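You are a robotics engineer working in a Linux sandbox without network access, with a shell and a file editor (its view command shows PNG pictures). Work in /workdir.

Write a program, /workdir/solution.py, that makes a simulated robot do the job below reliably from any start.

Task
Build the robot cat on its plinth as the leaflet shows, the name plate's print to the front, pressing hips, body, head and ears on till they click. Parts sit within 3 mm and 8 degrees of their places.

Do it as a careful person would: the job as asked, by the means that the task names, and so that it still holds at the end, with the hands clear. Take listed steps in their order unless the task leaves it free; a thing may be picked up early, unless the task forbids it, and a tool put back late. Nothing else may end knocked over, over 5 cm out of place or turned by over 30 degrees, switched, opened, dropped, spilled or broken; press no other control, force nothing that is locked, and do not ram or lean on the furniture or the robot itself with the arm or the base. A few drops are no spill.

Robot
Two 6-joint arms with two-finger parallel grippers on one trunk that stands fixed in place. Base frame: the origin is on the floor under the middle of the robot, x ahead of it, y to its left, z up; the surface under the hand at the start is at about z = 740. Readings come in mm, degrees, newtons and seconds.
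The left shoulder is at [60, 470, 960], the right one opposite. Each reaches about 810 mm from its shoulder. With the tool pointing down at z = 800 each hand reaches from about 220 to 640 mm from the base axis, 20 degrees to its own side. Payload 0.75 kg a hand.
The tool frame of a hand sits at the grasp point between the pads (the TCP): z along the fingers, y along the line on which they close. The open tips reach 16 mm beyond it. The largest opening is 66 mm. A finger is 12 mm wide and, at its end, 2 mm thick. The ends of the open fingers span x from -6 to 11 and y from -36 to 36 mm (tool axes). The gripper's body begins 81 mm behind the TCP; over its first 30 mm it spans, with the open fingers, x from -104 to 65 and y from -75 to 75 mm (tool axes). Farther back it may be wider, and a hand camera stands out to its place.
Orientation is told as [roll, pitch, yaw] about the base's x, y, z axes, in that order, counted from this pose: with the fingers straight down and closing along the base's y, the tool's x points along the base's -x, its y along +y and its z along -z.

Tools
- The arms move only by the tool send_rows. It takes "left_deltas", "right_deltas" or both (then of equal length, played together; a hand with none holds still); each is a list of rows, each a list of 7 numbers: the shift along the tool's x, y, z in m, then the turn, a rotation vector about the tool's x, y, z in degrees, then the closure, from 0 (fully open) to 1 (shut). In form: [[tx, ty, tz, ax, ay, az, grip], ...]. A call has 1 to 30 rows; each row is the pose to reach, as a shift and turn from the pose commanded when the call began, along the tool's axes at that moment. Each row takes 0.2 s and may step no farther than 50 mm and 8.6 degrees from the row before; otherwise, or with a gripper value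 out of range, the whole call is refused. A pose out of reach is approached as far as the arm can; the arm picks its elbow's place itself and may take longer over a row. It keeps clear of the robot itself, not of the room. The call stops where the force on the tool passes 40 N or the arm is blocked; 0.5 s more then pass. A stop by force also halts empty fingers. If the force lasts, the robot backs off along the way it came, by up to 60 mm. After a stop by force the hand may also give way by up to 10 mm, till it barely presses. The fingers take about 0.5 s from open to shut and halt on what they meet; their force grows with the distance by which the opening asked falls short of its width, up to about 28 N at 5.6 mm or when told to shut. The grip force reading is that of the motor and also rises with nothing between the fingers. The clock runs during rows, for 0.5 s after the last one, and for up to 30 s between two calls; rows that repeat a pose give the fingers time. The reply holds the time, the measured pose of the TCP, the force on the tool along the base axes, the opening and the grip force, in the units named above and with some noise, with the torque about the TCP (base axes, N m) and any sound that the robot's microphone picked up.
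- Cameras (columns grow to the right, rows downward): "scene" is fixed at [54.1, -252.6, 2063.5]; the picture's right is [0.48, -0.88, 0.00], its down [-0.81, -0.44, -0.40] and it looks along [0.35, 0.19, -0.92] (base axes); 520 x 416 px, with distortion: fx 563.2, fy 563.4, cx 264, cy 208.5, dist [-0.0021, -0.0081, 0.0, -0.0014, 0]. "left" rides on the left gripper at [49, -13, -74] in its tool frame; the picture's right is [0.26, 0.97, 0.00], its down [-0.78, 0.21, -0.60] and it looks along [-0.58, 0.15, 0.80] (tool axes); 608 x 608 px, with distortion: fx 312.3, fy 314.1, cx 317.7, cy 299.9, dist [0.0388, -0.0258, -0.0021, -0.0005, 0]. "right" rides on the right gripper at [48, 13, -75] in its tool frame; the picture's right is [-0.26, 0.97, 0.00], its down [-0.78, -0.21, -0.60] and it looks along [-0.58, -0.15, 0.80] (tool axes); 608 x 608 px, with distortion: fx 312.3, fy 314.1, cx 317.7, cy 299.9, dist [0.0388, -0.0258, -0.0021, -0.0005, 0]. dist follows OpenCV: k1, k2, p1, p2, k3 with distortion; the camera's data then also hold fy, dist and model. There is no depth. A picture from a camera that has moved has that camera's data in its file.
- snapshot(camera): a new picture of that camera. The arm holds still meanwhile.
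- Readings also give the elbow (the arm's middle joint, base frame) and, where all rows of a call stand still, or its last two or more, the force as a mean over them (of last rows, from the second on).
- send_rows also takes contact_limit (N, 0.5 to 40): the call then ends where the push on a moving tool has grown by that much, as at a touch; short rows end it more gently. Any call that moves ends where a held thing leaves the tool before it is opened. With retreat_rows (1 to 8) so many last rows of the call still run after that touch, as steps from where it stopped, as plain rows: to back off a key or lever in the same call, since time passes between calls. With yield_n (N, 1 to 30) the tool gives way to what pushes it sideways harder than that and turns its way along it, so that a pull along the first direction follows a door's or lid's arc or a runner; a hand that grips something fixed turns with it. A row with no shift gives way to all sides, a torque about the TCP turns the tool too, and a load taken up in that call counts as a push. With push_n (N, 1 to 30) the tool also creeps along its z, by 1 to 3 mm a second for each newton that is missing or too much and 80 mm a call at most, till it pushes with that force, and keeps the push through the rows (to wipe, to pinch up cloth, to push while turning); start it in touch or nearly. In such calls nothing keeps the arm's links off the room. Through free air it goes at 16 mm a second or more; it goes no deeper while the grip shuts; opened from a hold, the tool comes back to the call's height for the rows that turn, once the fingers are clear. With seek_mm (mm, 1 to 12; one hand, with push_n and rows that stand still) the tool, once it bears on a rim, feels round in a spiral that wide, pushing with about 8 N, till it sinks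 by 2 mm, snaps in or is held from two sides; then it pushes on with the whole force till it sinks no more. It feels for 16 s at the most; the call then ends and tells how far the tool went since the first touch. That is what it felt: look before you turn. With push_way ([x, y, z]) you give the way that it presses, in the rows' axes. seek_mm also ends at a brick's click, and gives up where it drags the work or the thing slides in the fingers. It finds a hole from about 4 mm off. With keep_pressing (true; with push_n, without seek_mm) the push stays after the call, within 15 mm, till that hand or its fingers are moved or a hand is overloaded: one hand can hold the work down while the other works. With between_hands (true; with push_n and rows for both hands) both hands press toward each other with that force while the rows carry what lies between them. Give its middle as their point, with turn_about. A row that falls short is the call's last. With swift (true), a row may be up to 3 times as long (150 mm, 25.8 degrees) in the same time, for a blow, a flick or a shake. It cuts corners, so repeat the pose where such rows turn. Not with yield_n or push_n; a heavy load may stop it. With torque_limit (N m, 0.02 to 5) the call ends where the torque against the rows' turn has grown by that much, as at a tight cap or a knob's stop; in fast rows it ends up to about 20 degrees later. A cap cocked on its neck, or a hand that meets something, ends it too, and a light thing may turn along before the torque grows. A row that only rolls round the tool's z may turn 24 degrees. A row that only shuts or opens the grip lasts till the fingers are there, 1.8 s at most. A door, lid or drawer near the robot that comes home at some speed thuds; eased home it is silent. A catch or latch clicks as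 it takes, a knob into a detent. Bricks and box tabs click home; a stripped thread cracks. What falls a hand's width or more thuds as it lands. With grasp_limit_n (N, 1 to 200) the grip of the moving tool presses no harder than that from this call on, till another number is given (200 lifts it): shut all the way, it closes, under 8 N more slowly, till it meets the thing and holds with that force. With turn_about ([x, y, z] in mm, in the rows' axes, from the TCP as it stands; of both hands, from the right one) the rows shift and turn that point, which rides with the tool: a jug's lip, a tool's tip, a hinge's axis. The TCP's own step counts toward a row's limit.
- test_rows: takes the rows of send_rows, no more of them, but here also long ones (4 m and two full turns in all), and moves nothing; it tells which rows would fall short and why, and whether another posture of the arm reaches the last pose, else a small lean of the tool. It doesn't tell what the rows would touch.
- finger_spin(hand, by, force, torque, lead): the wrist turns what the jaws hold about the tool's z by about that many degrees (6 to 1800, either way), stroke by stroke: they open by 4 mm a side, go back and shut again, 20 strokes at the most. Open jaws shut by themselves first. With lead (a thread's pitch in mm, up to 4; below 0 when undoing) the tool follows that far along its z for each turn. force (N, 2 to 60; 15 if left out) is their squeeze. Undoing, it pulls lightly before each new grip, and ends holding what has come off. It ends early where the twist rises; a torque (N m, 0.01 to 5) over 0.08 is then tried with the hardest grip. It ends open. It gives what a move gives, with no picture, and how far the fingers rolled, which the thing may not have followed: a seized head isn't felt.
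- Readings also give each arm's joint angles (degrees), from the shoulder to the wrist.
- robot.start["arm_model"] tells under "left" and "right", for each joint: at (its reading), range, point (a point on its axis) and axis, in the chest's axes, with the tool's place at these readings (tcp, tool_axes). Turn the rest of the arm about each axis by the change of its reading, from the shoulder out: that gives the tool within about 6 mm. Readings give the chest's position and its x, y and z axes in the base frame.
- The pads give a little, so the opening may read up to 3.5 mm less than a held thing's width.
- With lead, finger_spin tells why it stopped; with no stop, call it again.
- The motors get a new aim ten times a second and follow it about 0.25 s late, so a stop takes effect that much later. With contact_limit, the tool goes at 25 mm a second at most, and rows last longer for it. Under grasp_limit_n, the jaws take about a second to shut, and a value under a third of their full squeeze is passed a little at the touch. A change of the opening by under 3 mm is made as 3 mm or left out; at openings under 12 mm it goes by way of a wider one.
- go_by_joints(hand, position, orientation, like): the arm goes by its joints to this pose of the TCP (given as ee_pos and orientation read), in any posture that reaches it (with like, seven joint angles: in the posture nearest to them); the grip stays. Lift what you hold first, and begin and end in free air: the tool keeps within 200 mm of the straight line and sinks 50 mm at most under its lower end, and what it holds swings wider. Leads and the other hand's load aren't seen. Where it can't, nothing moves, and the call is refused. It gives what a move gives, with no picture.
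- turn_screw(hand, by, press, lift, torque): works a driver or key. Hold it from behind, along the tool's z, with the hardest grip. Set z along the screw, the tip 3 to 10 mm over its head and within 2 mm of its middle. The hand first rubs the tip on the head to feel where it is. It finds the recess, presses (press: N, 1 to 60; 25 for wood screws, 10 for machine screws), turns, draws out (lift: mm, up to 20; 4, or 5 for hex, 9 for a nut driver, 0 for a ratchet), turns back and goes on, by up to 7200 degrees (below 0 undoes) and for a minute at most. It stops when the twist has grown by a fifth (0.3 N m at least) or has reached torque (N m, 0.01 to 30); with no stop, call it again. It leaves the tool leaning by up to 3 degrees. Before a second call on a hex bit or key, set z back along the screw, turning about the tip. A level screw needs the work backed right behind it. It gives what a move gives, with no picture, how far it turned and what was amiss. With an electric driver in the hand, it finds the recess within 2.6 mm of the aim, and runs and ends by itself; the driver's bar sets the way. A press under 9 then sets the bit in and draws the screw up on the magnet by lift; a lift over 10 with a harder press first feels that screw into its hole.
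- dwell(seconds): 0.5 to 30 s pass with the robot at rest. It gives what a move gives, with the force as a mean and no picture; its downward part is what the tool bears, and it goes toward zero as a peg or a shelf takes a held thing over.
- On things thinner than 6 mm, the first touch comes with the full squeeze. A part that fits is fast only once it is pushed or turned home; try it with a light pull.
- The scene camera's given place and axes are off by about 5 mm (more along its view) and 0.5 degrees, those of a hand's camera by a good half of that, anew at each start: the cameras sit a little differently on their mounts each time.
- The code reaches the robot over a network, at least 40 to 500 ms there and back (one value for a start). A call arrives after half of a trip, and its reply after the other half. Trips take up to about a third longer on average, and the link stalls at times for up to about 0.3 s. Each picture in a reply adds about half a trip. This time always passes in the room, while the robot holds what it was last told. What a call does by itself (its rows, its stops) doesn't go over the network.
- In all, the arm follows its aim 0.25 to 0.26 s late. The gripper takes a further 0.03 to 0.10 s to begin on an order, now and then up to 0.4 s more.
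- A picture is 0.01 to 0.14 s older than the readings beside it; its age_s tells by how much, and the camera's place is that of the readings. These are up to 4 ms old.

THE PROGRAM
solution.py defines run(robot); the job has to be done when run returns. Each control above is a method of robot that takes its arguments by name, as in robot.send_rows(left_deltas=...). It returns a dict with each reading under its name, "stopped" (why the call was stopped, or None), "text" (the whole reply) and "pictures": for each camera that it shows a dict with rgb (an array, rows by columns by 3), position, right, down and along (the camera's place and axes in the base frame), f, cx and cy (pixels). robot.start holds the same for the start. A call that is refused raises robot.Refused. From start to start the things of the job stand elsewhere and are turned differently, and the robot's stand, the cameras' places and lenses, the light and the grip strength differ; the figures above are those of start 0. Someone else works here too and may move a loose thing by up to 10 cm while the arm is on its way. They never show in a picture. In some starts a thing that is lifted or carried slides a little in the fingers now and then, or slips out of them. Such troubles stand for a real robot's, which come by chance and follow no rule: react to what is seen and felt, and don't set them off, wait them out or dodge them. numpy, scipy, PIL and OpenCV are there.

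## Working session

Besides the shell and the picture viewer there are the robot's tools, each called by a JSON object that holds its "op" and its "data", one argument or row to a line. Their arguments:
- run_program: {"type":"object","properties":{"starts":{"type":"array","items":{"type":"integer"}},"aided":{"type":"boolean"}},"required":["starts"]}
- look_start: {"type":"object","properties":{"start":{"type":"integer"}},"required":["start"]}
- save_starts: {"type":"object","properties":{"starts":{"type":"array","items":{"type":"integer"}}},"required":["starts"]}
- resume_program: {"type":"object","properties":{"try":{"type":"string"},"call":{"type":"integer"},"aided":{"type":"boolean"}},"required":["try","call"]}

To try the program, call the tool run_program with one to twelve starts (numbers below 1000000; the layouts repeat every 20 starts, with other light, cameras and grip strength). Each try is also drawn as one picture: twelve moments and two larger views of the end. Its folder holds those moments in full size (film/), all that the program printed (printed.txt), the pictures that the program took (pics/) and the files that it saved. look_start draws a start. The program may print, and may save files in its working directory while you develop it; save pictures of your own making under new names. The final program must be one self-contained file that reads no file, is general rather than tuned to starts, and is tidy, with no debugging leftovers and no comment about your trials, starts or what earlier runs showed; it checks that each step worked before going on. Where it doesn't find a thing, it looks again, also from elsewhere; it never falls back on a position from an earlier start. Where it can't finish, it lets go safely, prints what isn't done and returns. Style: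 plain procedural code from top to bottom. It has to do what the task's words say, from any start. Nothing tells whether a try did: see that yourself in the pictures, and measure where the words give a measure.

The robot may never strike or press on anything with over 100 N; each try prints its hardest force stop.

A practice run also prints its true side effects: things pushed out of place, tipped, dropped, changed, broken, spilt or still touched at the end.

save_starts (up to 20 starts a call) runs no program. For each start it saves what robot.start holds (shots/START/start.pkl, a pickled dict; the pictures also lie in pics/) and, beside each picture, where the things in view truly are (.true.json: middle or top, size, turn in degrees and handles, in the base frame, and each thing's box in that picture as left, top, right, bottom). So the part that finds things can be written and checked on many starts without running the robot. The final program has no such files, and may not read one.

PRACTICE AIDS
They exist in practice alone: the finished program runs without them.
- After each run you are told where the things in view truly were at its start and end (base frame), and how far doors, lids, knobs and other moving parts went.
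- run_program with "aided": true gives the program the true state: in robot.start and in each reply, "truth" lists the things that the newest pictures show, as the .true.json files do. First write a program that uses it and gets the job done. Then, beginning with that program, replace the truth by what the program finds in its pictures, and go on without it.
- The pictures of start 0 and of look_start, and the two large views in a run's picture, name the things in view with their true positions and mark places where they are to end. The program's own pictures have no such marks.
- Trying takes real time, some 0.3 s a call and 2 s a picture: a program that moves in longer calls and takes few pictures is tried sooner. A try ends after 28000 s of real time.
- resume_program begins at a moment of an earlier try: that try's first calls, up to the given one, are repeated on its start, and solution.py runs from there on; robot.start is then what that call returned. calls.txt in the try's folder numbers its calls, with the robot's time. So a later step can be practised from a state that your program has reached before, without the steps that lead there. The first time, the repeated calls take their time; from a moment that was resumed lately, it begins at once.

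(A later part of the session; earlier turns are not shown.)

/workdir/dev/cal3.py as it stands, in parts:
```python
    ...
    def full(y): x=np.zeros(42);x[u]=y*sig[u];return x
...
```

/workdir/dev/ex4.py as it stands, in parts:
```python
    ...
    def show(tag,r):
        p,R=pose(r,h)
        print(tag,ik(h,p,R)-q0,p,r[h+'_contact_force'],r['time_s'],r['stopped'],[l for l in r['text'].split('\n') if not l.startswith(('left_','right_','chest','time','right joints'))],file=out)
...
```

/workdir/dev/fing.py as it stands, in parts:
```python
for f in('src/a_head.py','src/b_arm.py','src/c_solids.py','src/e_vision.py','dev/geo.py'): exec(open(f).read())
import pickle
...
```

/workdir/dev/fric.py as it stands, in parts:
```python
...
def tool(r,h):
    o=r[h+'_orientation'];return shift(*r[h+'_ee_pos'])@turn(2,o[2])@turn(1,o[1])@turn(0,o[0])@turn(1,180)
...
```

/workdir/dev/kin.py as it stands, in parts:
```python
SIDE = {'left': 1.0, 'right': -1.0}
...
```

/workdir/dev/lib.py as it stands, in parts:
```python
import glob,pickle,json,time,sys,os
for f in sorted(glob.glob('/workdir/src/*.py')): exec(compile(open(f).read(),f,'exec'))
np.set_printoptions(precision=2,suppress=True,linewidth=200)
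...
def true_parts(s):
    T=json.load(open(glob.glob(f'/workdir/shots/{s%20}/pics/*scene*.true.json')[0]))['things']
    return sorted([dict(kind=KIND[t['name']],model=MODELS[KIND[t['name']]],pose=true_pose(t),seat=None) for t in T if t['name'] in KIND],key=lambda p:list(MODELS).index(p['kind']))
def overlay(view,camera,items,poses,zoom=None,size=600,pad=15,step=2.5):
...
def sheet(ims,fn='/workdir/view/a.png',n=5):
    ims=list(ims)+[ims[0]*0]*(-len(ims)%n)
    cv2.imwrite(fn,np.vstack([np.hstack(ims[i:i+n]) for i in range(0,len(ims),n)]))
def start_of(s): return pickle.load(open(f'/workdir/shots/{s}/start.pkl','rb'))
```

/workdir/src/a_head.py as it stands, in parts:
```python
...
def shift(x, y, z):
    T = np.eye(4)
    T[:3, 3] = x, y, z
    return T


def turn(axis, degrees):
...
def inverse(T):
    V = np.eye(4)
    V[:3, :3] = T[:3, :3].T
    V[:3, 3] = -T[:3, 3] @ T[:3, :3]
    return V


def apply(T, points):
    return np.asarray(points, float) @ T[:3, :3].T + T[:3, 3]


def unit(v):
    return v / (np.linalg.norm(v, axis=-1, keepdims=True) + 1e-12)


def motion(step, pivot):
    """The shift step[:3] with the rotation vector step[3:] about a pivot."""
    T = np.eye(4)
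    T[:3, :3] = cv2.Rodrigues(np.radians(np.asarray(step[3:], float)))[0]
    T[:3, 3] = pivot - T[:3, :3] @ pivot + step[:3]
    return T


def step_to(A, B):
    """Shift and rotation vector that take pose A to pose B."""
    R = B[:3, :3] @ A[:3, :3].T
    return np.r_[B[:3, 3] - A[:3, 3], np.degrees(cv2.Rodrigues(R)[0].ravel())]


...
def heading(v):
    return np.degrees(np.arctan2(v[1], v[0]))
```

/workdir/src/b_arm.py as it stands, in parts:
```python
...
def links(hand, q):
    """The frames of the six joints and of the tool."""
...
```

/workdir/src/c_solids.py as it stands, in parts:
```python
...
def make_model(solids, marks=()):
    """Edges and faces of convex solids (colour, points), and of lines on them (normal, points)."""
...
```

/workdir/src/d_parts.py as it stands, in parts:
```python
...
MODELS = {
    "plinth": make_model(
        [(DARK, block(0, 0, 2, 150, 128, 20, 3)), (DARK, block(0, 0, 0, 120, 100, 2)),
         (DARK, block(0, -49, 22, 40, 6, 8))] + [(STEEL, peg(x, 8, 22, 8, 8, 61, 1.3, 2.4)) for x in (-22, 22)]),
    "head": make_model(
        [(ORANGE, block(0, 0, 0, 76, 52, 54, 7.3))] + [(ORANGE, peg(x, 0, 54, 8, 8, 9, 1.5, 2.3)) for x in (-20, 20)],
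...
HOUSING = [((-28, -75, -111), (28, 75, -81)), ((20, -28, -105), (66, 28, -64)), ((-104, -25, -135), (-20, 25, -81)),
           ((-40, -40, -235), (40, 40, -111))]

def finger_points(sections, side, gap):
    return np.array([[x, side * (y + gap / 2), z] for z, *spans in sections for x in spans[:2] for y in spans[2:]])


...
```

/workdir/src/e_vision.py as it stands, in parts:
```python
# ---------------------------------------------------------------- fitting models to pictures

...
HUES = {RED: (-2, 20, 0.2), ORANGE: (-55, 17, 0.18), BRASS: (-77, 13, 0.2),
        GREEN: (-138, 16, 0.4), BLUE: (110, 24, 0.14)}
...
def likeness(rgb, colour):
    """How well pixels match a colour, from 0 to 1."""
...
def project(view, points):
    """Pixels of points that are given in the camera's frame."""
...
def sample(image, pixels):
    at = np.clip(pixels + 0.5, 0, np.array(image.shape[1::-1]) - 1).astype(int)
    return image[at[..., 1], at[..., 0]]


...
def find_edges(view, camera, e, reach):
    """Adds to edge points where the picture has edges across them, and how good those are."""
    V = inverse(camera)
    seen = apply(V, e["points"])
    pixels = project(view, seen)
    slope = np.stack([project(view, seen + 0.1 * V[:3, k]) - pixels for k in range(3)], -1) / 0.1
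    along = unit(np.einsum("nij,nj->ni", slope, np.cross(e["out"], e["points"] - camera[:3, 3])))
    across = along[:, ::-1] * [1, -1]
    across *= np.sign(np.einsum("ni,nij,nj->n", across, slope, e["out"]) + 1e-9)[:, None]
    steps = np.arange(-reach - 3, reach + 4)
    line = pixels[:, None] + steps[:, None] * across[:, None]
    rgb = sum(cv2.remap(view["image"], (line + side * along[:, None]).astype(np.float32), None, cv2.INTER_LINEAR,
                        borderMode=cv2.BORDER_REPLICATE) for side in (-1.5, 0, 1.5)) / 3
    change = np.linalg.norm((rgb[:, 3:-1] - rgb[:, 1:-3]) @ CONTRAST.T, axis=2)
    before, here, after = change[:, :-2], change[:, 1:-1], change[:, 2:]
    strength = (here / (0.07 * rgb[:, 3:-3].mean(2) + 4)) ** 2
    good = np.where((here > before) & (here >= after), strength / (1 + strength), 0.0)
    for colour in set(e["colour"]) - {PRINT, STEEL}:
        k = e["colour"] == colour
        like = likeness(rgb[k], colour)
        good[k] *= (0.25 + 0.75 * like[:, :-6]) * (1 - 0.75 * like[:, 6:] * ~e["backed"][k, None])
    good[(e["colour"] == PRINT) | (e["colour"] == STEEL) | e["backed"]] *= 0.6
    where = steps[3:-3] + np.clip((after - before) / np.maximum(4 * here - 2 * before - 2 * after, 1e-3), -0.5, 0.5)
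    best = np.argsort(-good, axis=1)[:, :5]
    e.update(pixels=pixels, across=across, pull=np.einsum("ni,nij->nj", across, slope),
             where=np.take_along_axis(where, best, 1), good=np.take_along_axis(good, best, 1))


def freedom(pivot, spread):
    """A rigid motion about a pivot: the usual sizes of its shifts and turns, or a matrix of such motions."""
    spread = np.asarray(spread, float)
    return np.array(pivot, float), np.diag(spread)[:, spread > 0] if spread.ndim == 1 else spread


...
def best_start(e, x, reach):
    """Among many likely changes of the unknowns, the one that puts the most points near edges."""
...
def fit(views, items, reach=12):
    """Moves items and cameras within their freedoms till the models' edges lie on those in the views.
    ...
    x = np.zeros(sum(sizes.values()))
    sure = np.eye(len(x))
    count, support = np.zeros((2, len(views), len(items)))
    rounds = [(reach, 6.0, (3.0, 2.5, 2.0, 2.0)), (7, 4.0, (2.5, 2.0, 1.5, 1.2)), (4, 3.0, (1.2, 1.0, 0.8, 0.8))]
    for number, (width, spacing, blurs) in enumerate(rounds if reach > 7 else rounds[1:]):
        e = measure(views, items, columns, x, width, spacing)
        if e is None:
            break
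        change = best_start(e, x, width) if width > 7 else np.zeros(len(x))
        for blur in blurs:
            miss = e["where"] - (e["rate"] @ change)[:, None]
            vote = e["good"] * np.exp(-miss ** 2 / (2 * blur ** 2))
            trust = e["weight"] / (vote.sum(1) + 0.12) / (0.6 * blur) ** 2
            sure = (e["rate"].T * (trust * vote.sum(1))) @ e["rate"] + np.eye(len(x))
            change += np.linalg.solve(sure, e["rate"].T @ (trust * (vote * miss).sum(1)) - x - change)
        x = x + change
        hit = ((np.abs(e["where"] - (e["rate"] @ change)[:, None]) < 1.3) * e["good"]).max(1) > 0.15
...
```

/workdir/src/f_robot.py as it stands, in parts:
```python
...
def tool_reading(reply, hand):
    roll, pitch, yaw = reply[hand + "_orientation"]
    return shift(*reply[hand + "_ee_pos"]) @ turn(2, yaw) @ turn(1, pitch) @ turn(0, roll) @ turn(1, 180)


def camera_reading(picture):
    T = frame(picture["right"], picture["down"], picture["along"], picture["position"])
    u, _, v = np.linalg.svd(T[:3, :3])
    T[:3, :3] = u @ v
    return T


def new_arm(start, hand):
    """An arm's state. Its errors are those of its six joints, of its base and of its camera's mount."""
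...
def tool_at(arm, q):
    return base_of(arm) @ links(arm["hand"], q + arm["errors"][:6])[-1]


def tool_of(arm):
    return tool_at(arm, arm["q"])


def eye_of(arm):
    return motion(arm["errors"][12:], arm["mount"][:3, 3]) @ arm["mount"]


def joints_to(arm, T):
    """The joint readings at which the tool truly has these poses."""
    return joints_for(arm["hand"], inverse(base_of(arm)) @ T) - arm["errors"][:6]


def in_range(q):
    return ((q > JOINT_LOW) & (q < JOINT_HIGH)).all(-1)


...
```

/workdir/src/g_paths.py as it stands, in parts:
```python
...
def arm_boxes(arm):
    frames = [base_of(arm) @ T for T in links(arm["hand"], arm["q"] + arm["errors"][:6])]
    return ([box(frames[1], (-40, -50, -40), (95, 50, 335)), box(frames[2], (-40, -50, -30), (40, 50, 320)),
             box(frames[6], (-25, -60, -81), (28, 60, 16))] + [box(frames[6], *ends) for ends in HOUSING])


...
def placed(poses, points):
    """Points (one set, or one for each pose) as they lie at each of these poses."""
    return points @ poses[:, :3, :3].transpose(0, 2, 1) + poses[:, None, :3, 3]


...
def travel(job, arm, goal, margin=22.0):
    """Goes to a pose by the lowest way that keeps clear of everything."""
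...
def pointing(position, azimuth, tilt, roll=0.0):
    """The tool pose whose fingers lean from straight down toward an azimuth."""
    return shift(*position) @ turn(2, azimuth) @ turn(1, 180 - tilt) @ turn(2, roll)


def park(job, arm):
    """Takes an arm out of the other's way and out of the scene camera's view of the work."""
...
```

```bash
cd /workdir && python3 - <<'E'
s=open('src/e_vision.py').read()
s=s.replace('''borderMode=cv2.BORDER_REPLICATE) for side in (-1.5, 0, 1.5)) / 3''','''borderMode=cv2.BORDER_REPLICATE).astype(np.float32) for side in (-1.5, 0, 1.5)) / 3''')
s=s.replace('''best_start(e, x, width) if width > 7 else''','''best_start(e, x, width) if width > 7 and len(x) < 20 else''')
open('src/e_vision.py','w').write(s)
E
cat > src/h_finding.py <<'E'
# ---------------------------------------------------------------- finding the parts

WORK_AREA = np.stack(np.meshgrid(np.arange(220.0, 830, 4), np.arange(-600.0, 500, 4), indexing="ij"), -1)


def cover(mask, view, camera, points, grow):
    """Strikes the picture of a convex solid out of a mask."""
    seen = apply(inverse(camera), points)
    if seen[:, 2].min() > 0:
        outline = cv2.convexHull(np.clip(project(view, seen), -5000, 5000).round().astype(np.int32))
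        cv2.fillConvexPoly(mask.view(np.uint8), outline, 0)
        cv2.polylines(mask.view(np.uint8), [outline], True, 0, 2 * grow + 1)


def clear_of_robot(job, view):
    """The pixels of a view that the robot does not hide."""
    clear = np.pad(np.ones(np.array(view["image"].shape[:2]) - 10, bool), 5)
    for hand, arm in job["arms"].items():
        if hand == view["name"]:
            clear[-30:] = False
            for side, k in itertools.product((-1, 1), range(3)):
                cover(clear, view, eye_of(arm), finger_points(FINGER[k:k + 2], side, view["gap"]), 4 + 4 * k)
        elif view["name"] == "scene":
            for into, half in arm_boxes(arm):
                cover(clear, view, view["pose"], apply(inverse(into), SIGNS * half), 1)
    return clear


def take_view(job, name):
    picture = job["robot"].snapshot(camera=name)["pictures"][name]
    view = dict(name=name, image=cv2.GaussianBlur(np.asarray(picture["rgb"], np.uint8), (0, 0), 0.6), free={}, maps={},
                f=picture["f"], fy=picture["fy"], cx=picture["cx"] - 0.5, cy=picture["cy"] - 0.3, dist=picture["dist"])
    if name == "scene":
        view["pose"] = job["scene"]
    else:
        arm = job["arms"][name]
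        view.update(q=arm["q"], gap=arm["gap"], pose=tool_of(arm) @ eye_of(arm))
    view["clear"] = clear_of_robot(job, view)
    return view


def colour_map(view, colour):
    if colour not in view["maps"]:
        view["maps"][colour] = (255 * likeness(view["image"].astype(np.float32), colour)).astype(np.uint8)
    return view["maps"][colour] / np.float32(255)


def evidence(view, colour, others):
    """For each pixel, how much it speaks for a thing of this colour; nothing where other parts or the robot show."""
    clear = view["clear"].copy()
    for part in others:
        for solid in part["model"]["solids"]:
            if solid["colour"] != DARK:
                cover(clear, view, view["pose"], apply(part["pose"], solid["points"]), 1)
    return (colour_map(view, colour) - 0.4) * clear


def seeds(model, views, maps, height):
    """The places over the table at which the views agree on the model's colour, best first."""
    grid = np.dstack([WORK_AREA, np.full(WORK_AREA.shape[:2], height)])
    votes = np.array([sample(shows, project(view, apply(inverse(view["pose"]), grid))) for view, shows in zip(views, maps)])
    size = np.ptp(model["dots"][:, :2], axis=0).min()
    heat = cv2.GaussianBlur(votes.sum(0) / ((votes != 0).sum(0) + 0.3), (0, 0), size / 16)
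    peaks = (heat == cv2.dilate(heat, np.ones((7, 7)))) & (heat > 0.03)
    return WORK_AREA[peaks][np.argsort(-heat[peaks])]


def colour_score(model, poses, views, maps):
    """For each pose, the area of the model that has its colour in the views less that which has not, and all seen."""
    dots, facing = placed(poses, model["dots"]), model["facing"] @ poses[:, :3, :3].transpose(0, 2, 1)
    score, seen = np.zeros((2, len(poses)))
    for view, shows in zip(views, maps):
        area = np.maximum(facing @ unit(view["pose"][:3, 3] - dots[0, 0]), 0)
        value = sample(shows, project(view, apply(inverse(view["pose"]), dots).astype(np.float32)))
        score += (area * value).sum(1) / 0.6
        seen += (area * (value != 0)).sum(1)
    return score, seen


def views_of(views, point, most):
    """The numbers of the views that show a point best."""
    around = point + 14 * SIGNS
    worth = [sample(view["clear"], project(view, apply(inverse(view["pose"]), around))).mean() ** 2
             * view["f"] / np.linalg.norm(point - view["pose"][:3, 3]) for view in views]
    return [k for k in np.argsort(worth)[::-1][:most] if worth[k] > 0.05]


def guesses(model, lies, seed, views, maps):
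    """Every way to lie and every heading near a seed, each shifted to its best place, with the scores."""
    poses = np.array([shift(*seed, 0) @ turn(2, yaw) @ lie for lie in lies for yaw in range(0, 360, 20)])
    for stride in (8.0, 4.0, 2.0):
        moves = np.array([shift(x * stride, y * stride, 0) for x in (-1, 0, 1) for y in (-1, 0, 1)])
        scores = np.array([colour_score(model, step @ poses, views, maps)[0] for step in moves])
        poses = moves[scores.argmax(0)] @ poses
        order = np.argsort(-scores.max(0))[:max(len(poses) // 2, 8)]
        poses, scores = poses[order], scores.max(0)[order]
    return poses, scores


def item_of(part, name=None, spread=(), pose=None):
    """A part as the fit takes it: free to move by a spread under a name, or else only hiding others."""
    pose = part["pose"] if pose is None else pose
    free = {name: freedom(apply(pose, part["model"]["middle"]), spread)} if name is not None else {}
    return dict(model=part["model"], pose=pose, free=free, weight=float(name is not None))


def neighbours(job, part, point, within=220.0):
    return [other for other in job["parts"] if other is not part and other["pose"] is not None
            and np.linalg.norm(other["pose"][:3, 3] - point) < within]


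def fit_part(job, part, pose, views, spread, reach=10):
    """The fitted pose of one part, the share of its edge points that the views confirm, and their number."""
    items = [item_of(part, "part", spread, pose)] + [item_of(other) for other in neighbours(job, part, pose[:3, 3])]
    result = fit(views, items, reach)
    count = result["count"].sum()
    return result["poses"][0], result["support"].sum() / max(count, 1), count


def find(job, part, views, lies):
    """Searches the views for a part, wherever it is on the table, and tells whether it was found."""
    model, found = part["model"], []
    maps = [evidence(view, model["paint"], neighbours(job, part, np.zeros(3), np.inf)) for view in views]
    height = np.mean([apply(lie, model["middle"])[2] for lie in lies])
    for seed in seeds(model, views, maps, height)[:8]:
        chosen = views_of(views, np.r_[seed, height], 5)
        near, shows = [views[k] for k in chosen], [maps[k] for k in chosen]
        poses, scores = guesses(model, lies, seed, near, shows)
        whole = len(near) * np.abs(model["facing"]).sum() / 4
        found.append((scores[0] / (colour_score(model, poses[:1], near, shows)[1][0] + 0.1 * whole + 1), poses, near, shows))
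    best = (0.0, None)
    for _, poses, near, shows in sorted(found, key=lambda entry: -entry[0])[:3]:
        fits = [fit_part(job, part, pose, near, (3, 3, 0, 0, 0, 10)) for pose in poses[:4]]
        pose = max(fits, key=lambda f: (f[1] - 0.45) * f[2])[0]
        middle = apply(pose, model["solids"][0]["middle"])
        fits.append(fit_part(job, part, motion([0, 0, 0, 0, 0, 180], middle) @ pose, near, (2, 2, 0, 0, 0, 4), 7))
        pose, share, count = max(fits, key=lambda f: (f[1] - 0.45) * f[2])
        score, seen = colour_score(model, pose[None], near, shows)
        merit = share * count / (count + 5) * max(score[0], 0) / (seen[0] + 1)
        DEBUG("  cand", part["kind"], pose[:2, 3], round(heading(pose[:, 0])), np.array([_, share, count, score[0] / (seen[0] + 1), merit]))
        if merit > best[0]:
            best = merit, pose
    part["pose"] = best[1] if best[0] > 0.3 else None
    return part["pose"] is not None


# ---------------------------------------------------------------- the first survey

# Usual sizes of an arm's errors: joints, base, camera mount (once the fingers have been seen).
ERROR_SPREAD = np.array([2.5] * 6 + [6, 6, 4, 0.5, 0.5, 0.01] + [0.3, 0.3, 0.3, 0.1, 0.1, 0.1])
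# The survey's views: ahead of and aside from the middle of the kit, swing, tilt and roll of the tool.
SURVEY = [(-140, -40, 0, 10, 0), (-130, 150, 0, 0, 50), (-90, 300, 0, 5, -40), (30, 330, 35, 30, 0),
          (120, 260, 0, 25, 70), (130, 140, -10, 45, 0), (0, 170, -45, 35, -30), (10, 0, 10, 40, -60)]


def see_fingers(arm, views):
    """Finds how the hand's camera sits from where it sees the finger tips."""
    fingers = []
    for side in (-1, 1):
        model = make_model([(DARK, finger_points(FINGER[:2], side, views[0]["gap"]))])
        model["sharp"][:] = False
        fingers.append(dict(model=model, pose=np.eye(4), free={}, weight=1 / len(views)))
    tips = np.zeros_like(views[0]["clear"])
    tips[5:400, 5:-5] = True
    spread = np.array([3, 3, 3, 0.2, 0.2, 0.2])
    free = {"mount": freedom(arm["mount"][:3, 3], spread)}
    result = fit([dict(view, pose=arm["mount"], clear=tips, free=free) for view in views], fingers, 25)
    arm["errors"][12:] = result["x"]["mount"] * spread
    DEBUG("fingers", arm["errors"][12:], result["support"].sum() / result["count"].sum())


def pose_views(job, views, spread):
    """Poses the hands' views by their arms' errors, and lets them follow changes of those errors."""
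    for view in views:
        arm = job["arms"][view["name"]]
        variants = [arm] + [dict(arm, errors=arm["errors"] + change) for change in np.diag(spread) / 100]
        cameras = [tool_at(variant, view["q"]) @ eye_of(variant) for variant in variants]
        basis = np.array([step_to(cameras[0], camera) for camera in cameras[1:]]).T * 100
        view.update(pose=cameras[0], free={view["name"]: freedom(cameras[0][:3, 3], basis)})


def match_colours(job, arm, views):
    """Finds the arm's errors roughly: those that put the parts onto their colours in all its views."""
    rng = np.random.default_rng(0)
    parts = [part for part in job["parts"] if part["pose"] is not None]
    colours = sorted({part["model"]["paint"] for part in parts})
    dots = np.vstack([apply(part["pose"], rng.choice(part["model"]["dots"], 12)) for part in parts])
    layer = np.repeat([colours.index(part["model"]["paint"]) for part in parts], 12)
    aparts = []
    for view in views:
        blobs = [cv2.medianBlur(((colour_map(view, colour) < 0.5) | ~view["clear"]).astype(np.uint8), 5) for colour in colours]
        apart = np.minimum([cv2.distanceTransform(blob, cv2.DIST_L2, 3) for blob in blobs], 254).astype(np.uint8)
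        apart[:, ~view["clear"]] = 255
        aparts.append(apart)
    shape = np.eye(9)
    for blur in (30, 22, 16, 11, 8, 6, 4, 3, 3):
        pose_views(job, views, ERROR_SPREAD)
        tries = rng.multivariate_normal(np.zeros(9), shape, 1500).astype(np.float32)
        worth, score = np.r_[np.exp(-np.arange(255.0) / blur), 0.6], -0.5 * (tries ** 2).sum(1)
        for view, apart in zip(views, aparts):
            pivot, basis = view["free"][view["name"]]
            pixels = np.array([project(view, apply(inverse(motion(step, pivot) @ view["pose"]), dots))
                               for step in [np.zeros(6)] + list(basis.T[:9] / 10)], np.float32)
            at = np.clip(pixels[0] + np.tensordot(tries, 10 * (pixels[1:] - pixels[0]), 1) + 0.5, 0, apart.shape[1] - 1)
            score = score + worth[apart[layer, at[..., 1].astype(int), at[..., 0].astype(int)]].sum(1)
        best = tries[np.argsort(-score)[:60]]
        arm["errors"][:9] += best.mean(0) * ERROR_SPREAD[:9]
        shape = 1.3 * np.cov(best.T) + 1e-4 * np.eye(9)
    DEBUG("colours", arm["errors"][:9])


def adjust(job, views, scene, parts, reach):
    """Fits both arms' errors, the scene camera and the parts' places to all views at once."""
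    pose_views(job, views, ERROR_SPREAD)
    scene["free"] = {"scene": freedom(scene["pose"][:3, 3], (8, 8, 12, 0.5, 0.5, 0.5))}
    items = [item_of(part, number, (4, 4, 0, 0, 0, 6)) for number, part in enumerate(parts)]
    result = fit(views + [scene], items, reach)
    for hand, arm in job["arms"].items():
        arm["errors"] += result["x"][hand] * ERROR_SPREAD
    for part, pose in zip(parts, result["poses"]):
        part["pose"] = pose
    job["scene"] = scene["pose"] = result["cameras"][-1]
    pose_views(job, views, ERROR_SPREAD)
    for view in views + [scene]:
        view["free"] = {}
    shares = result["support"].sum(1) / np.maximum(result["count"].sum(1), 1)
    DEBUG("adjust", shares)
    return min(np.median([share for share, view in zip(shares, views) if view["name"] == hand]) for hand in HANDS)


def viewpoint(arm, target, swing_by, tilt, roll, distance):
    """A tool pose from which the camera sees a target, leaning more than asked where the reach demands it."""
    side = SIDE[arm["hand"]]
    azimuth = heading(target - SHOULDER[arm["hand"]])
    for more in range(0, 50, 5):
        T = pointing(target, azimuth + side * swing_by * (1 - more / 50), min(tilt + more, 55), side * roll)
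        T = T @ shift(-10, 0, -distance / np.sqrt(-T[2, 2]))
        q = joints_to(arm, T)
        if in_range(q) and q[2] > 32:
            return T
    return None


def look_round(job, arm, middle):
    """Pictures of the arm's side of the table, in postures as different as can be."""
    views = []
    for ahead, aside, swing_by, tilt, roll in SURVEY:
        target = np.array([middle[0] + ahead, middle[1] + SIDE[arm["hand"]] * aside, TABLE + 20])
        goal = viewpoint(arm, target, swing_by, tilt, roll, 175)
        if goal is not None:
            travel(job, arm, goal, 38)
            views.append(take_view(job, arm["hand"]))
    park(job, arm)
    return views


def find_all(job, views, colours):
    for part in job["parts"]:
        part["pose"] = None
    for part in job["parts"]:
        if part["model"]["paint"] in colours:
            find(job, part, views, RESTS[part["kind"]][:1])
    return [part for part in job["parts"] if part["pose"] is not None]


def survey(job):
    """Finds all parts, and from them what is amiss in the arms' readings."""
    for arm in job["arms"].values():
        park(job, arm)
    scene, views = take_view(job, "scene"), []
    parts = find_all(job, [scene], [DARK, *HUES])
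    middle = np.mean([part["pose"][:2, 3] for part in parts], 0)
    for arm in job["arms"].values():
        own = look_round(job, arm, middle)
        see_fingers(arm, own[:4])
        for view in own:
            view["clear"] = clear_of_robot(job, view)
        match_colours(job, arm, own)
        views += own
    for reach in (16, 10):
        adjust(job, views, scene, parts, reach)
    parts = find_all(job, views + [scene], [DARK, WHITE, GREY, *HUES])
    for reach in (7, 7):
        share = adjust(job, views, scene, parts, reach)
    return views + [scene]


E
cat > src/z_run.py <<'E'
def new_job(robot):
    kinds = ["plinth"] + [kind for kind, _ in STEPS]
    parts = [dict(kind=kind, model=model, pose=None, seat=None) for kind, model in MODELS.items()
             for _ in range(kinds.count(kind))]
    return dict(robot=robot, arms={hand: new_arm(robot.start, hand) for hand in HANDS}, parts=parts, plinth=parts[0],
                scene=camera_reading(robot.start["pictures"]["scene"]), clicked=False)


E
cat >> dev/lib.py <<'E'
def DEBUG(*a): pass
def compare(parts,truth):
    out=[]
    for t in truth:
        c=[p for p in parts if p['kind']==t['kind'] and p['pose'] is not None and np.linalg.norm(p['pose'][:2,3]-t['pose'][:2,3])<45]
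        out.append(step_to(t['pose'],c[0]['pose'])[[0,1,5]] if c else np.full(3,np.nan))
    out=np.array(out);return out
class Still:
    def __init__(s,d): s.start=d
    def snapshot(s,camera): return s.start
E
cat > dev/t.py <<'E'
exec(open('/workdir/dev/lib.py').read())
ims=[]
for s in range(20):
    job=new_job(Still(start_of(s)));v=take_view(job,'scene');t0=time.time()
    P=find_all(job,[v],[DARK,*HUES]);T=true_parts(s);c=compare(P,T)
    print(s,round(time.time()-t0,1),len(P),np.nanmedian(c,0),[t['kind'] for t,e in zip(T[:12],c) if np.isnan(e[0])],[(t['kind'],round(e[2])) for t,e in zip(T,c) if abs(e[2])>15],'false',len(P)-np.isfinite(c[:,0]).sum())
    if s in(0,3,8,13,2,5): ims.append(overlay(v,v['pose'],[item_of(p,1,[1]*6) for p in P],[p['pose'] for p in P],size=620))
sheet(ims,n=3)
E
time python3 dev/t.py
```

```text
0 0.9 11 [ 8.17  4.74 -0.55] ['plinth', 'boot', 'tail', 'ear'] [('plate', 180), ('arm', -175), ('arm', 178)] false 3
1 1.0 10 [-8.17  4.52  0.26] ['hips', 'plate', 'tail', 'ear'] [('arm', 173)] false 2
2 0.8 12 [18.94 17.9   0.92] [] [('arm', 90), ('ear', 17)] false 0
3 0.7 9 [11.16 -6.12  1.45] ['boot', 'arm', 'tail', 'ear', 'ear'] [('head', -179), ('collar', 104)] false 2
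4 0.7 10 [10.01  9.95 -0.95] ['boot', 'plate', 'tail', 'ear'] [('ear', -138)] false 2
5 0.8 12 [10.6   3.42 -0.59] [] [('plate', -178), ('arm', -174), ('arm', -174), ('tail', 166)] false 0
6 0.8 12 [-8.21  3.53 -0.25] ['ear'] [('boot', -176), ('arm', -171), ('arm', -168), ('tail', 87)] false 1
7 0.8 11 [-2.81 11.32 -0.51] ['boot', 'tail', 'ear', 'ear'] [('head', -179), ('plate', -180), ('arm', 176)] false 3
8 0.9 12 [-1.7   7.03  1.06] [] [('collar', -175), ('ear', 176)] false 0
9 0.7 10 [-11.71  -6.28   0.4 ] ['boot', 'plate', 'tail', 'ear', 'ear'] [('collar', 89), ('arm', 179)] false 3
10 0.7 10 [-6.2   6.7   3.11] ['boot', 'collar', 'ear'] [('arm', 91), ('arm', 179)] false 1
11 0.8 9 [-5.01 13.07 -0.43] ['hips', 'boot', 'plate', 'ear', 'ear'] [('arm', -165), ('tail', 139)] false 2
12 0.7 7 [-3.33  6.84 -0.18] ['boot', 'boot', 'arm', 'arm', 'tail', 'ear', 'ear'] [] false 2
13 0.9 10 [ 7.07 -5.88 -0.6 ] ['hips', 'collar', 'tail', 'ear'] [] false 2
14 0.8 11 [-2.38 -0.49 -1.11] ['boot'] [('collar', -177), ('arm', -166), ('ear', 166), ('ear', 180)] false 0
15 0.7 10 [-0.29 -4.21  0.07] ['boot', 'plate', 'tail', 'ear', 'ear'] [('arm', -165), ('arm', 104)] false 3
16 0.8 11 [-5.41  3.85  0.71] ['plate', 'tail', 'ear'] [] false 2
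17 0.8 11 [ 4.78  1.22 -0.48] ['plate', 'arm', 'tail', 'ear', 'ear'] [('collar', -178)] false 4
18 0.8 11 [-5.    1.04  0.93] ['boot', 'arm', 'ear'] [('boot', -177), ('arm', 177)] false 2
19 0.8 11 [2.25 5.76 0.87] ['boot', 'tail', 'ear'] [('arm', 18), ('arm', -179)] false 2
real	0m16.886s
user	0m16.320s
sys	0m0.302s
```

View /workdir/view/a.png

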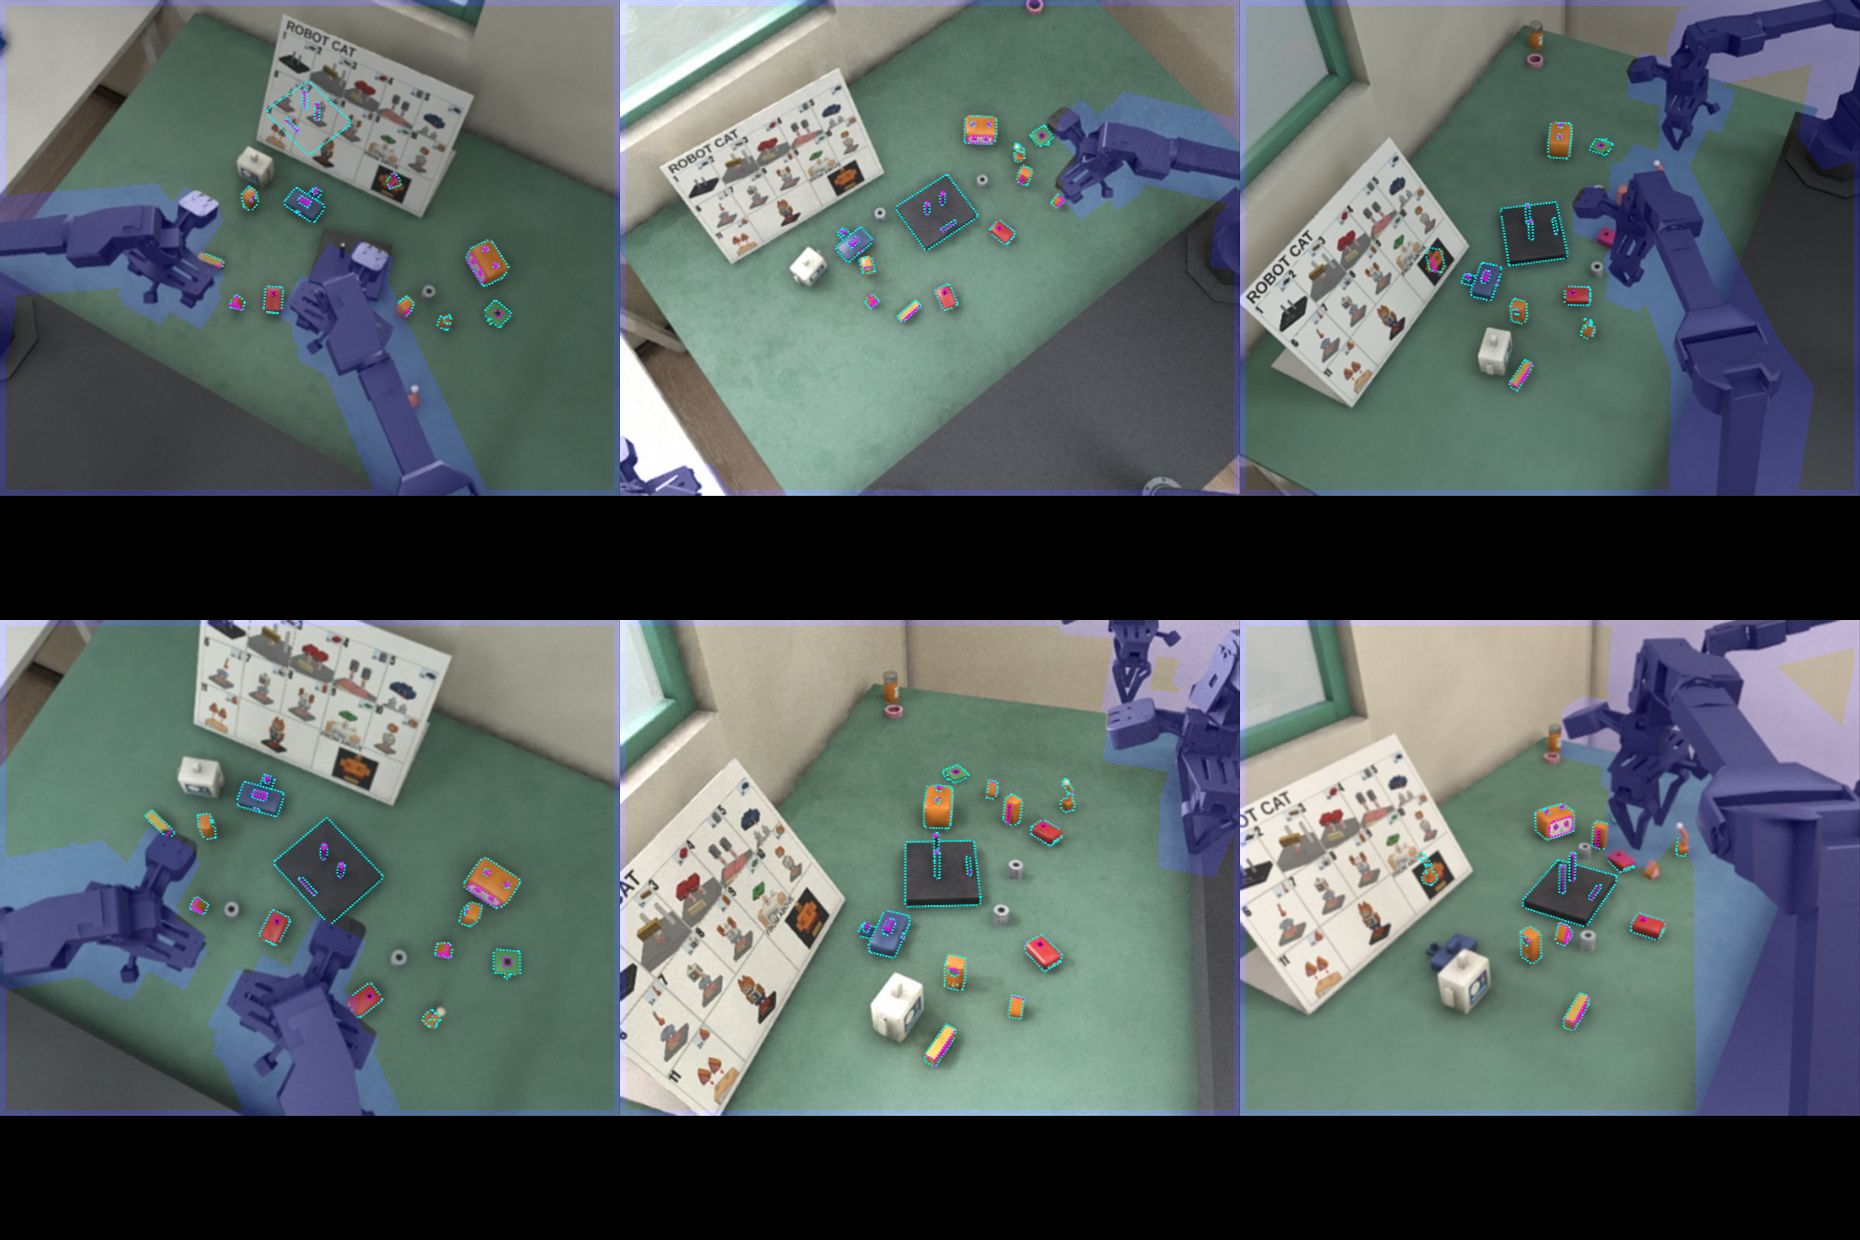

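```bash
cd /workdir && python3 - <<'E'
s=open('src/d_parts.py').read()
s=s.replace('''           ((-40, -40, -235), (40, 40, -111))]''','''           ((-135, -25, -165), (-40, 25, -111)), ((-40, -40, -235), (40, 40, -111))]''')
open('src/d_parts.py','w').write(s)
s=open('src/h_finding.py').read()
s=s.replace('''indexing="ij"), -1)
''','''indexing="ij"), -1)
BEFORE_LEAFLET = (WORK_AREA[..., 0] < 750) | (WORK_AREA[..., 1] < -220)
''',1)
s=s.replace("& (heat > 0.03)","& (heat > 0.03) & BEFORE_LEAFLET")
open('src/h_finding.py','w').write(s)
E
cat > dev/rec.py <<'E'
# ---- dev recording
import pickle as _pk, time as _tm, traceback as _tb, copy as _cp
np.set_printoptions(precision=2,suppress=True,linewidth=220)
_OUT=open('out.txt','w');_LOG=[];_S={'t':0,'job':None,'pic':0,'calls':0,'truth':None}
def DEBUG(*a): print('%6.1f'%_S['t'],*a,file=_OUT,flush=True)
def _strip(r):
    r=dict(r);r['pictures']={k:{a:b for a,b in v.items() if a!='rgb'} for k,v in r.get('pictures',{}).items()};return r
def _state(job):
    P=job['parts'];ix=lambda p:None if p is None else [i for i,o in enumerate(P) if o is p][0]
    return _cp.deepcopy(dict({k:v for k,v in job.items() if k not in('robot','arms','parts','plinth','views')},parts=[{k:v for k,v in p.items() if k!='model'} for p in P],arms={h:dict(a,part=ix(a['part'])) for h,a in job['arms'].items()}))
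def _restore(robot,st):
    job=_cp.deepcopy(st);job['robot']=robot
    for p in job['parts']: p['model']=MODELS[p['kind']]
    job['plinth']=job['parts'][0]
    for a in job['arms'].values(): a['part']=None if a['part'] is None else job['parts'][a['part']]
    return job
class _Rec:
    def __init__(s,r): s.r=r;s.start=r.start;s.Refused=r.Refused;_LOG.append(('start',{},_strip(r.start)))
    def __getattr__(s,n):
        def f(**k):
            r=getattr(s.r,n)(**k);_S['calls']+=1;_LOG.append((n,k,_strip(r)));_S['t']=r.get('time_s',_S['t'])
            if r.get('truth'): _S['truth']=r['truth']
            x=[l for l in r['text'].split('\n') if l and not l.startswith(('left_','right_','chest','time','right joints','left joints'))]
            if n!='snapshot' and (x or r['stopped']): DEBUG('   !',n,r['stopped'],x if not r['stopped'] else [l for l in x if r['stopped'] not in l])
            return r
        return f
_take_view=take_view
def take_view(job,name):
    v=_take_view(job,name);v['id']=_S['pic'];_LOG.append(('view',dict(id=_S['pic'],name=name,t=_S['t']),_state(job)));_S['pic']+=1;return v
_send=send
def send(job,arm,commands):
    q0=arm['q']
    try: _send(job,arm,commands)
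    finally: _LOG.append(('sent',dict(hand=arm['hand'],q0=q0,q=arm['q'],cmd=arm['command'],t=_S['t'],errors=arm['errors'].copy(),held=arm['part'] and arm['part']['kind']),None))
def MARK(job,tag):
    _LOG.append(('mark',dict(tag=tag,call=_S['calls'],t=_S['t']),_state(job)));DEBUG('== MARK',tag,'call',_S['calls'],'pic',_S['pic'],'cpu',round(_tm.process_time()));_pk.dump(_LOG,open('log.pkl','wb'))
def _wrap(fn):
    def run(robot):
        try: fn(_Rec(robot))
        except Exception: DEBUG(_tb.format_exc());print(_tb.format_exc()[-400:])
        finally: DEBUG('cpu',_tm.process_time());_pk.dump(_LOG,open('log.pkl','wb'));_OUT.close()
    return run
E
cat > dev/build.py <<'E'
import glob,sys,re
s=''.join(open(f).read() for f in sorted(glob.glob('/workdir/src/*.py')))
if len(sys.argv)>1 and sys.argv[1]=='final':
    s=re.sub(r'^ *(DEBUG|MARK)\(.*\n','',s,flags=re.M).rstrip()+'\n'
else:
    s+=open('/workdir/dev/rec.py').read()+''.join(open(f).read() for f in sys.argv[1:])+'\nrun=_wrap(run)\n'
    s+='_run=run\ndef run(robot): _run(robot)\n'
compile(s,'solution.py','exec');open('/workdir/solution.py','w').write(s);print(s.count('\n'),'lines')
E
cat > dev/ex5.py <<'E'
def run(robot):
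    job=new_job(robot)
    survey(job)
    MARK(job,'surveyed')
    for a in job['arms'].values(): DEBUG(a['errors'],'\n',a['lag'].T)
E
python3 dev/build.py dev/ex5.py
cat >> dev/lib.py <<'E'
import copy as _cp
def MARK(*a): pass
def restore(st,robot=None):
    job=_cp.deepcopy(st);job['robot']=robot
    for p in job['parts']: p['model']=MODELS[p['kind']]
    job['plinth']=job['parts'][0]
    for a in job['arms'].values(): a['part']=None if a['part'] is None else job['parts'][a['part']]
    return job
class Run:
    def __init__(s,name):
        s.dir=glob.glob('/workdir/runs/'+name)[0];s.log=pickle.load(open(s.dir+'/log.pkl','rb'));s.start=int(s.dir.split('start')[-1].split('_')[0])
        s.views=[(s.log[i-1][2],e[1],e[2]) for i,e in enumerate(s.log) if e[0]=='view']
        s.files=sorted(glob.glob(s.dir+'/pics/*.png'),key=lambda f:int(os.path.basename(f).split('_')[0]));s.files=[f for f in s.files if not os.path.basename(f).startswith('000_')]
        s.marks=[(e[1],e[2]) for e in s.log if e[0]=='mark']
    def view(s,k,job=None):
        r,m,st=s.views[k];n=m['name'];assert n in s.files[k],(n,s.files[k])
        r=dict(r,pictures={n:dict(r['pictures'][n],rgb=cv2.imread(s.files[k])[:,:,::-1].copy())})
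        if job is None: job=restore(st)
        else:
            for h in HANDS: job['arms'][h].update(q=st['arms'][h]['q'],gap=st['arms'][h]['gap'])
        job['robot']=Still(r);v=_take_view(job,n);v['id']=k;v['truth']=r.get('truth');return job,v
_take_view=take_view
class Ideal:
    """kinematic stand-in"""
    Refused=KeyError
    def __init__(s,d): s.start=d;s.T={h:tool_reading(d,h) for h in HANDS};s.t=0;s.gap={h:66. for h in HANDS}
    def rep(s):
        r=dict(text='',stopped=None)
        for h in HANDS:
            T=s.T[h]@turn(1,180);r[h+'_ee_pos']=T[:3,3];r[h+'_orientation']=np.degrees([np.arctan2(T[2,1],T[2,2]),-np.arcsin(T[2,0]),np.arctan2(T[1,0],T[0,0])]);r[h+'_finger_gap']=s.gap[h]
        return r
    def go_by_joints(s,hand,position,orientation,like): s.T[hand]=tool_reading({hand+'_ee_pos':position,hand+'_orientation':orientation},hand);return s.rep()
    def send_rows(s,**k):
        for h in HANDS:
            if h+'_deltas' in k:
                R=np.array(k[h+'_deltas']);s.t+=.2*len(R)+.8;s.T[h]=s.T[h]@motion(R[-1,:6]*[1e3,1e3,1e3,1,1,1],np.zeros(3));s.gap[h]=66*(1-R[-1,6])
        return s.rep()
    def snapshot(s,camera): return s.start
E
cat > dev/t.py <<'E'
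exec(open('/workdir/dev/lib.py').read())
LAG[:]=0
for s in range(0,20,3):
    r=Ideal(start_of(s));job=new_job(r);job['parts']=true_parts(s);t0=time.time()
    for a in job['arms'].values(): park(job,a)
    m=np.mean([p['pose'][:2,3] for p in job['parts'][:12]],0)
    V=[look_round(job,a,m) for a in job['arms'].values()]
    print(s,m,[len(v) for v in V],r.t,time.time()-t0)
for v in V[0]+V[1]: print(v['q'],links(v['name'],v['q'])[-1][:3,3])
E
python3 dev/t.py
```

```text
1150 lines
0 [504.1 -96.5] [8, 8] 66.80000000000001 1.2695071697235107
3 [509.81 -85.73] [8, 8] 66.4 1.3157994747161865
6 [ 500.1  -110.74] [8, 8] 66.80000000000001 1.332068920135498
9 [521.81 -81.55] [8, 8] 66.4 1.2805101871490479
12 [ 512.47 -118.09] [8, 8] 66.6 1.2983407974243164
15 [ 514.13 -114.63] [8, 8] 66.6 1.2693393230438232
18 [ 515.7  -105.55] [8, 8] 67.0 1.3108329772949219
[62.85 51.49 34.58 -0.   73.93 -0.  ] [351.81 -98.98 933.06]
[ 53.38  41.26  50.94  -0.    87.8  -49.19] [383.52  34.69 935.  ]
[36.15 17.67 90.48  0.08 66.85 39.12] [423.46 204.18 935.33]
[ 41.97  15.47 100.72 -31.12  47.95  68.07] [461.2  212.3  927.86]
[ 29.81  31.45  73.18  -0.59  50.37 -68.64] [565.78 182.06 928.05]
[ 30.48  27.58  90.86  33.41  20.94 -43.21] [549.51 136.29 914.23]
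[ 22.68  30.42  79.36  36.94  59.07 -50.34] [514.66 168.37 923.35]
[ 55.16  32.69  79.01 -18.07  30.42  86.63] [437.31 -17.18 916.38]
[52.03 22.37 83.63 -0.   64.01 -0.  ] [362.92 -81.93 935.4 ]
[ 34.47  11.18  99.92  -0.    68.9  -48.89] [ 386.86 -245.62  935.  ]
[  8.93   2.51 111.65   0.11  60.84  38.89] [ 419.28 -413.21  935.33]
[ 21.64   6.33 113.84 -33.67  45.75  73.49] [ 472.49 -391.66  927.86]
[ 11.55  18.17  94.87  -0.8   41.97 -68.26] [ 560.63 -369.62  928.05]
[ 13.03  11.58 116.85  58.06  14.87 -70.07] [ 525.58 -317.64  914.23]
[ -1.52  12.17 108.66  41.81  53.76 -63.49] [ 481.63 -373.74  923.35]
[ 43.98   8.2  118.44 -35.68  17.61 106.73] [ 419.72 -171.83  916.38]
```

{"op": "run_program", "data": {
  "starts": [0,2,13],
  "aided": true
}}

```text
start 0: the program ran to its end; ended at 69 s after 39 calls; force stops 0; side effects: none; picture: runs/007_start0/film.png
truly, at the start (base frame, mm): weighted plinth middle [554.0, -67.0, 781.0], turned -77.0 degrees; robot boot middle [406.0, 36.0, 751.0], turned -63.0 degrees; ribbed leg middle [438.0, -41.0, 753.0], turned -96.0 degrees; robot arm middle [577.0, 193.0, 768.0], turned 76.0 degrees; robot boot middle [401.0, -186.0, 751.0], turned -61.0 degrees; ribbed leg middle [573.0, -239.0, 753.0], turned -86.0 degrees; robot arm middle [515.0, -211.0, 768.0], turned -110.0 degrees; cat tail middle [359.0, -304.0, 774.0], turned -50.0 degrees; bell collar middle [600.0, -382.0, 745.0], turned -109.0 degrees; name plate middle [419.0, 197.0, 749.0], turned -83.0 degrees; hip block middle [645.0, 86.0, 758.0], turned -96.0 degrees; robot body middle [652.0, 222.0, 783.0], turned -91.0 degrees; cat head middle [688.0, -319.0, 771.0], turned -125.0 degrees; cat ear middle [365.0, 99.0, 757.0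], turned -69.0 degrees; cat ear middle [534.0, -298.0, 757.0], turned -67.0 degrees
truly, at the end (base frame, mm): weighted plinth middle [554.0, -67.0, 781.0], turned -77.0 degrees; robot boot middle [406.0, 36.0, 751.0], turned -63.0 degrees; ribbed leg middle [438.0, -41.0, 753.0], turned -96.0 degrees; robot arm middle [577.0, 193.0, 768.0], turned 76.0 degrees; robot boot middle [401.0, -186.0, 751.0], turned -61.0 degrees; ribbed leg middle [573.0, -239.0, 753.0], turned -86.0 degrees; robot arm middle [515.0, -211.0, 768.0], turned -110.0 degrees; cat tail middle [359.0, -304.0, 774.0], turned -50.0 degrees; bell collar middle [600.0, -382.0, 745.0], turned -109.0 degrees; name plate middle [419.0, 197.0, 749.0], turned -83.0 degrees; hip block middle [645.0, 86.0, 758.0], turned -96.0 degrees; robot body middle [652.0, 222.0, 783.0], turned -91.0 degrees; cat head middle [688.0, -319.0, 771.0], turned -125.0 degrees; cat ear middle [365.0, 99.0, 757.0], turned -69.0 degrees; cat ear middle [534.0, -298.0, 757.0], turned -67.0 degrees

start 2: the program ran to its end; ended at 81 s after 39 calls; force stops 0; side effects: none; picture: runs/007_start2/film.png
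truly, at the start (base frame, mm): weighted plinth middle [574.0, -42.0, 781.0], turned -94.0 degrees; robot boot middle [396.0, 69.0, 751.0], turned -102.0 degrees; ribbed leg middle [651.0, 67.0, 753.0], turned -107.0 degrees; robot arm middle [564.0, 168.0, 768.0], turned 66.0 degrees; robot boot middle [438.0, -133.0, 751.0], turned -82.0 degrees; ribbed leg middle [568.0, -177.0, 753.0], turned -56.0 degrees; robot arm middle [512.0, -262.0, 768.0], turned -71.0 degrees; cat tail middle [564.0, -290.0, 774.0], turned -41.0 degrees; bell collar middle [569.0, -373.0, 745.0], turned -92.0 degrees; name plate middle [423.0, 156.0, 749.0], turned -86.0 degrees; hip block middle [642.0, 161.0, 758.0], turned -86.0 degrees; robot body middle [643.0, 276.0, 783.0], turned -76.0 degrees; cat head middle [673.0, -257.0, 771.0], turned -130.0 degrees; cat ear middle [495.0, 207.0, 757.0], turned -103.0 degrees; cat ear middle [417.0, -289.0, 757.0], turned -86.0 degrees
truly, at the end (base frame, mm): weighted plinth middle [574.0, -42.0, 781.0], turned -94.0 degrees; robot boot middle [396.0, 69.0, 751.0], turned -102.0 degrees; ribbed leg middle [651.0, 67.0, 753.0], turned -107.0 degrees; robot arm middle [564.0, 168.0, 768.0], turned 66.0 degrees; robot boot middle [438.0, -133.0, 751.0], turned -82.0 degrees; ribbed leg middle [568.0, -177.0, 753.0], turned -56.0 degrees; robot arm middle [512.0, -262.0, 768.0], turned -71.0 degrees; cat tail middle [564.0, -290.0, 774.0], turned -41.0 degrees; bell collar middle [569.0, -373.0, 745.0], turned -92.0 degrees; name plate middle [423.0, 156.0, 749.0], turned -86.0 degrees; hip block middle [642.0, 161.0, 758.0], turned -86.0 degrees; robot body middle [643.0, 276.0, 783.0], turned -76.0 degrees; cat head middle [673.0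, -257.0, 771.0], turned -130.0 degrees; cat ear middle [495.0, 207.0, 757.0], turned -103.0 degrees; cat ear middle [417.0, -289.0, 757.0], turned -86.0 degrees

start 13: the program ran to its end; ended at 75 s after 39 calls; force stops 0; side effects: none; picture: runs/007_start13/film.png
truly, at the start (base frame, mm): weighted plinth middle [536.0, -87.0, 781.0], turned -86.0 degrees; robot boot middle [370.0, -64.0, 751.0], turned -88.0 degrees; ribbed leg middle [444.0, 24.0, 753.0], turned -83.0 degrees; robot arm middle [513.0, 94.0, 768.0], turned 74.0 degrees; robot boot middle [494.0, -227.0, 751.0], turned -116.0 degrees; ribbed leg middle [575.0, -221.0, 753.0], turned -66.0 degrees; robot arm middle [565.0, -271.0, 768.0], turned -83.0 degrees; cat tail middle [404.0, -333.0, 774.0], turned -57.0 degrees; bell collar middle [573.0, -403.0, 745.0], turned -49.0 degrees; name plate middle [391.0, 166.0, 749.0], turned -87.0 degrees; hip block middle [636.0, 160.0, 758.0], turned -86.0 degrees; robot body middle [557.0, 214.0, 783.0], turned -90.0 degrees; cat head middle [678.0, -276.0, 771.0], turned -118.0 degrees; cat ear middle [488.0, 30.0, 757.0], turned -93.0 degrees; cat ear middle [426.0, -225.0, 757.0], turned -114.0 degrees
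truly, at the end (base frame, mm): weighted plinth middle [536.0, -87.0, 781.0], turned -86.0 degrees; robot boot middle [370.0, -64.0, 751.0], turned -88.0 degrees; ribbed leg middle [444.0, 24.0, 753.0], turned -83.0 degrees; robot arm middle [513.0, 94.0, 768.0], turned 74.0 degrees; robot boot middle [494.0, -227.0, 751.0], turned -116.0 degrees; ribbed leg middle [575.0, -221.0, 753.0], turned -66.0 degrees; robot arm middle [565.0, -271.0, 768.0], turned -83.0 degrees; cat tail middle [404.0, -333.0, 774.0], turned -57.0 degrees; bell collar middle [573.0, -403.0, 745.0], turned -49.0 degrees; name plate middle [391.0, 166.0, 749.0], turned -87.0 degrees; hip block middle [636.0, 160.0, 758.0], turned -86.0 degrees; robot body middle [557.0, 214.0, 783.0], turned -90.0 degrees; cat head middle [678.0, -276.0, 771.0], turned -118.0 degrees; cat ear middle [488.0, 30.0, 757.0], turned -93.0 degrees; cat ear middle [426.0, -225.0, 757.0], turned -114.0 degrees
```

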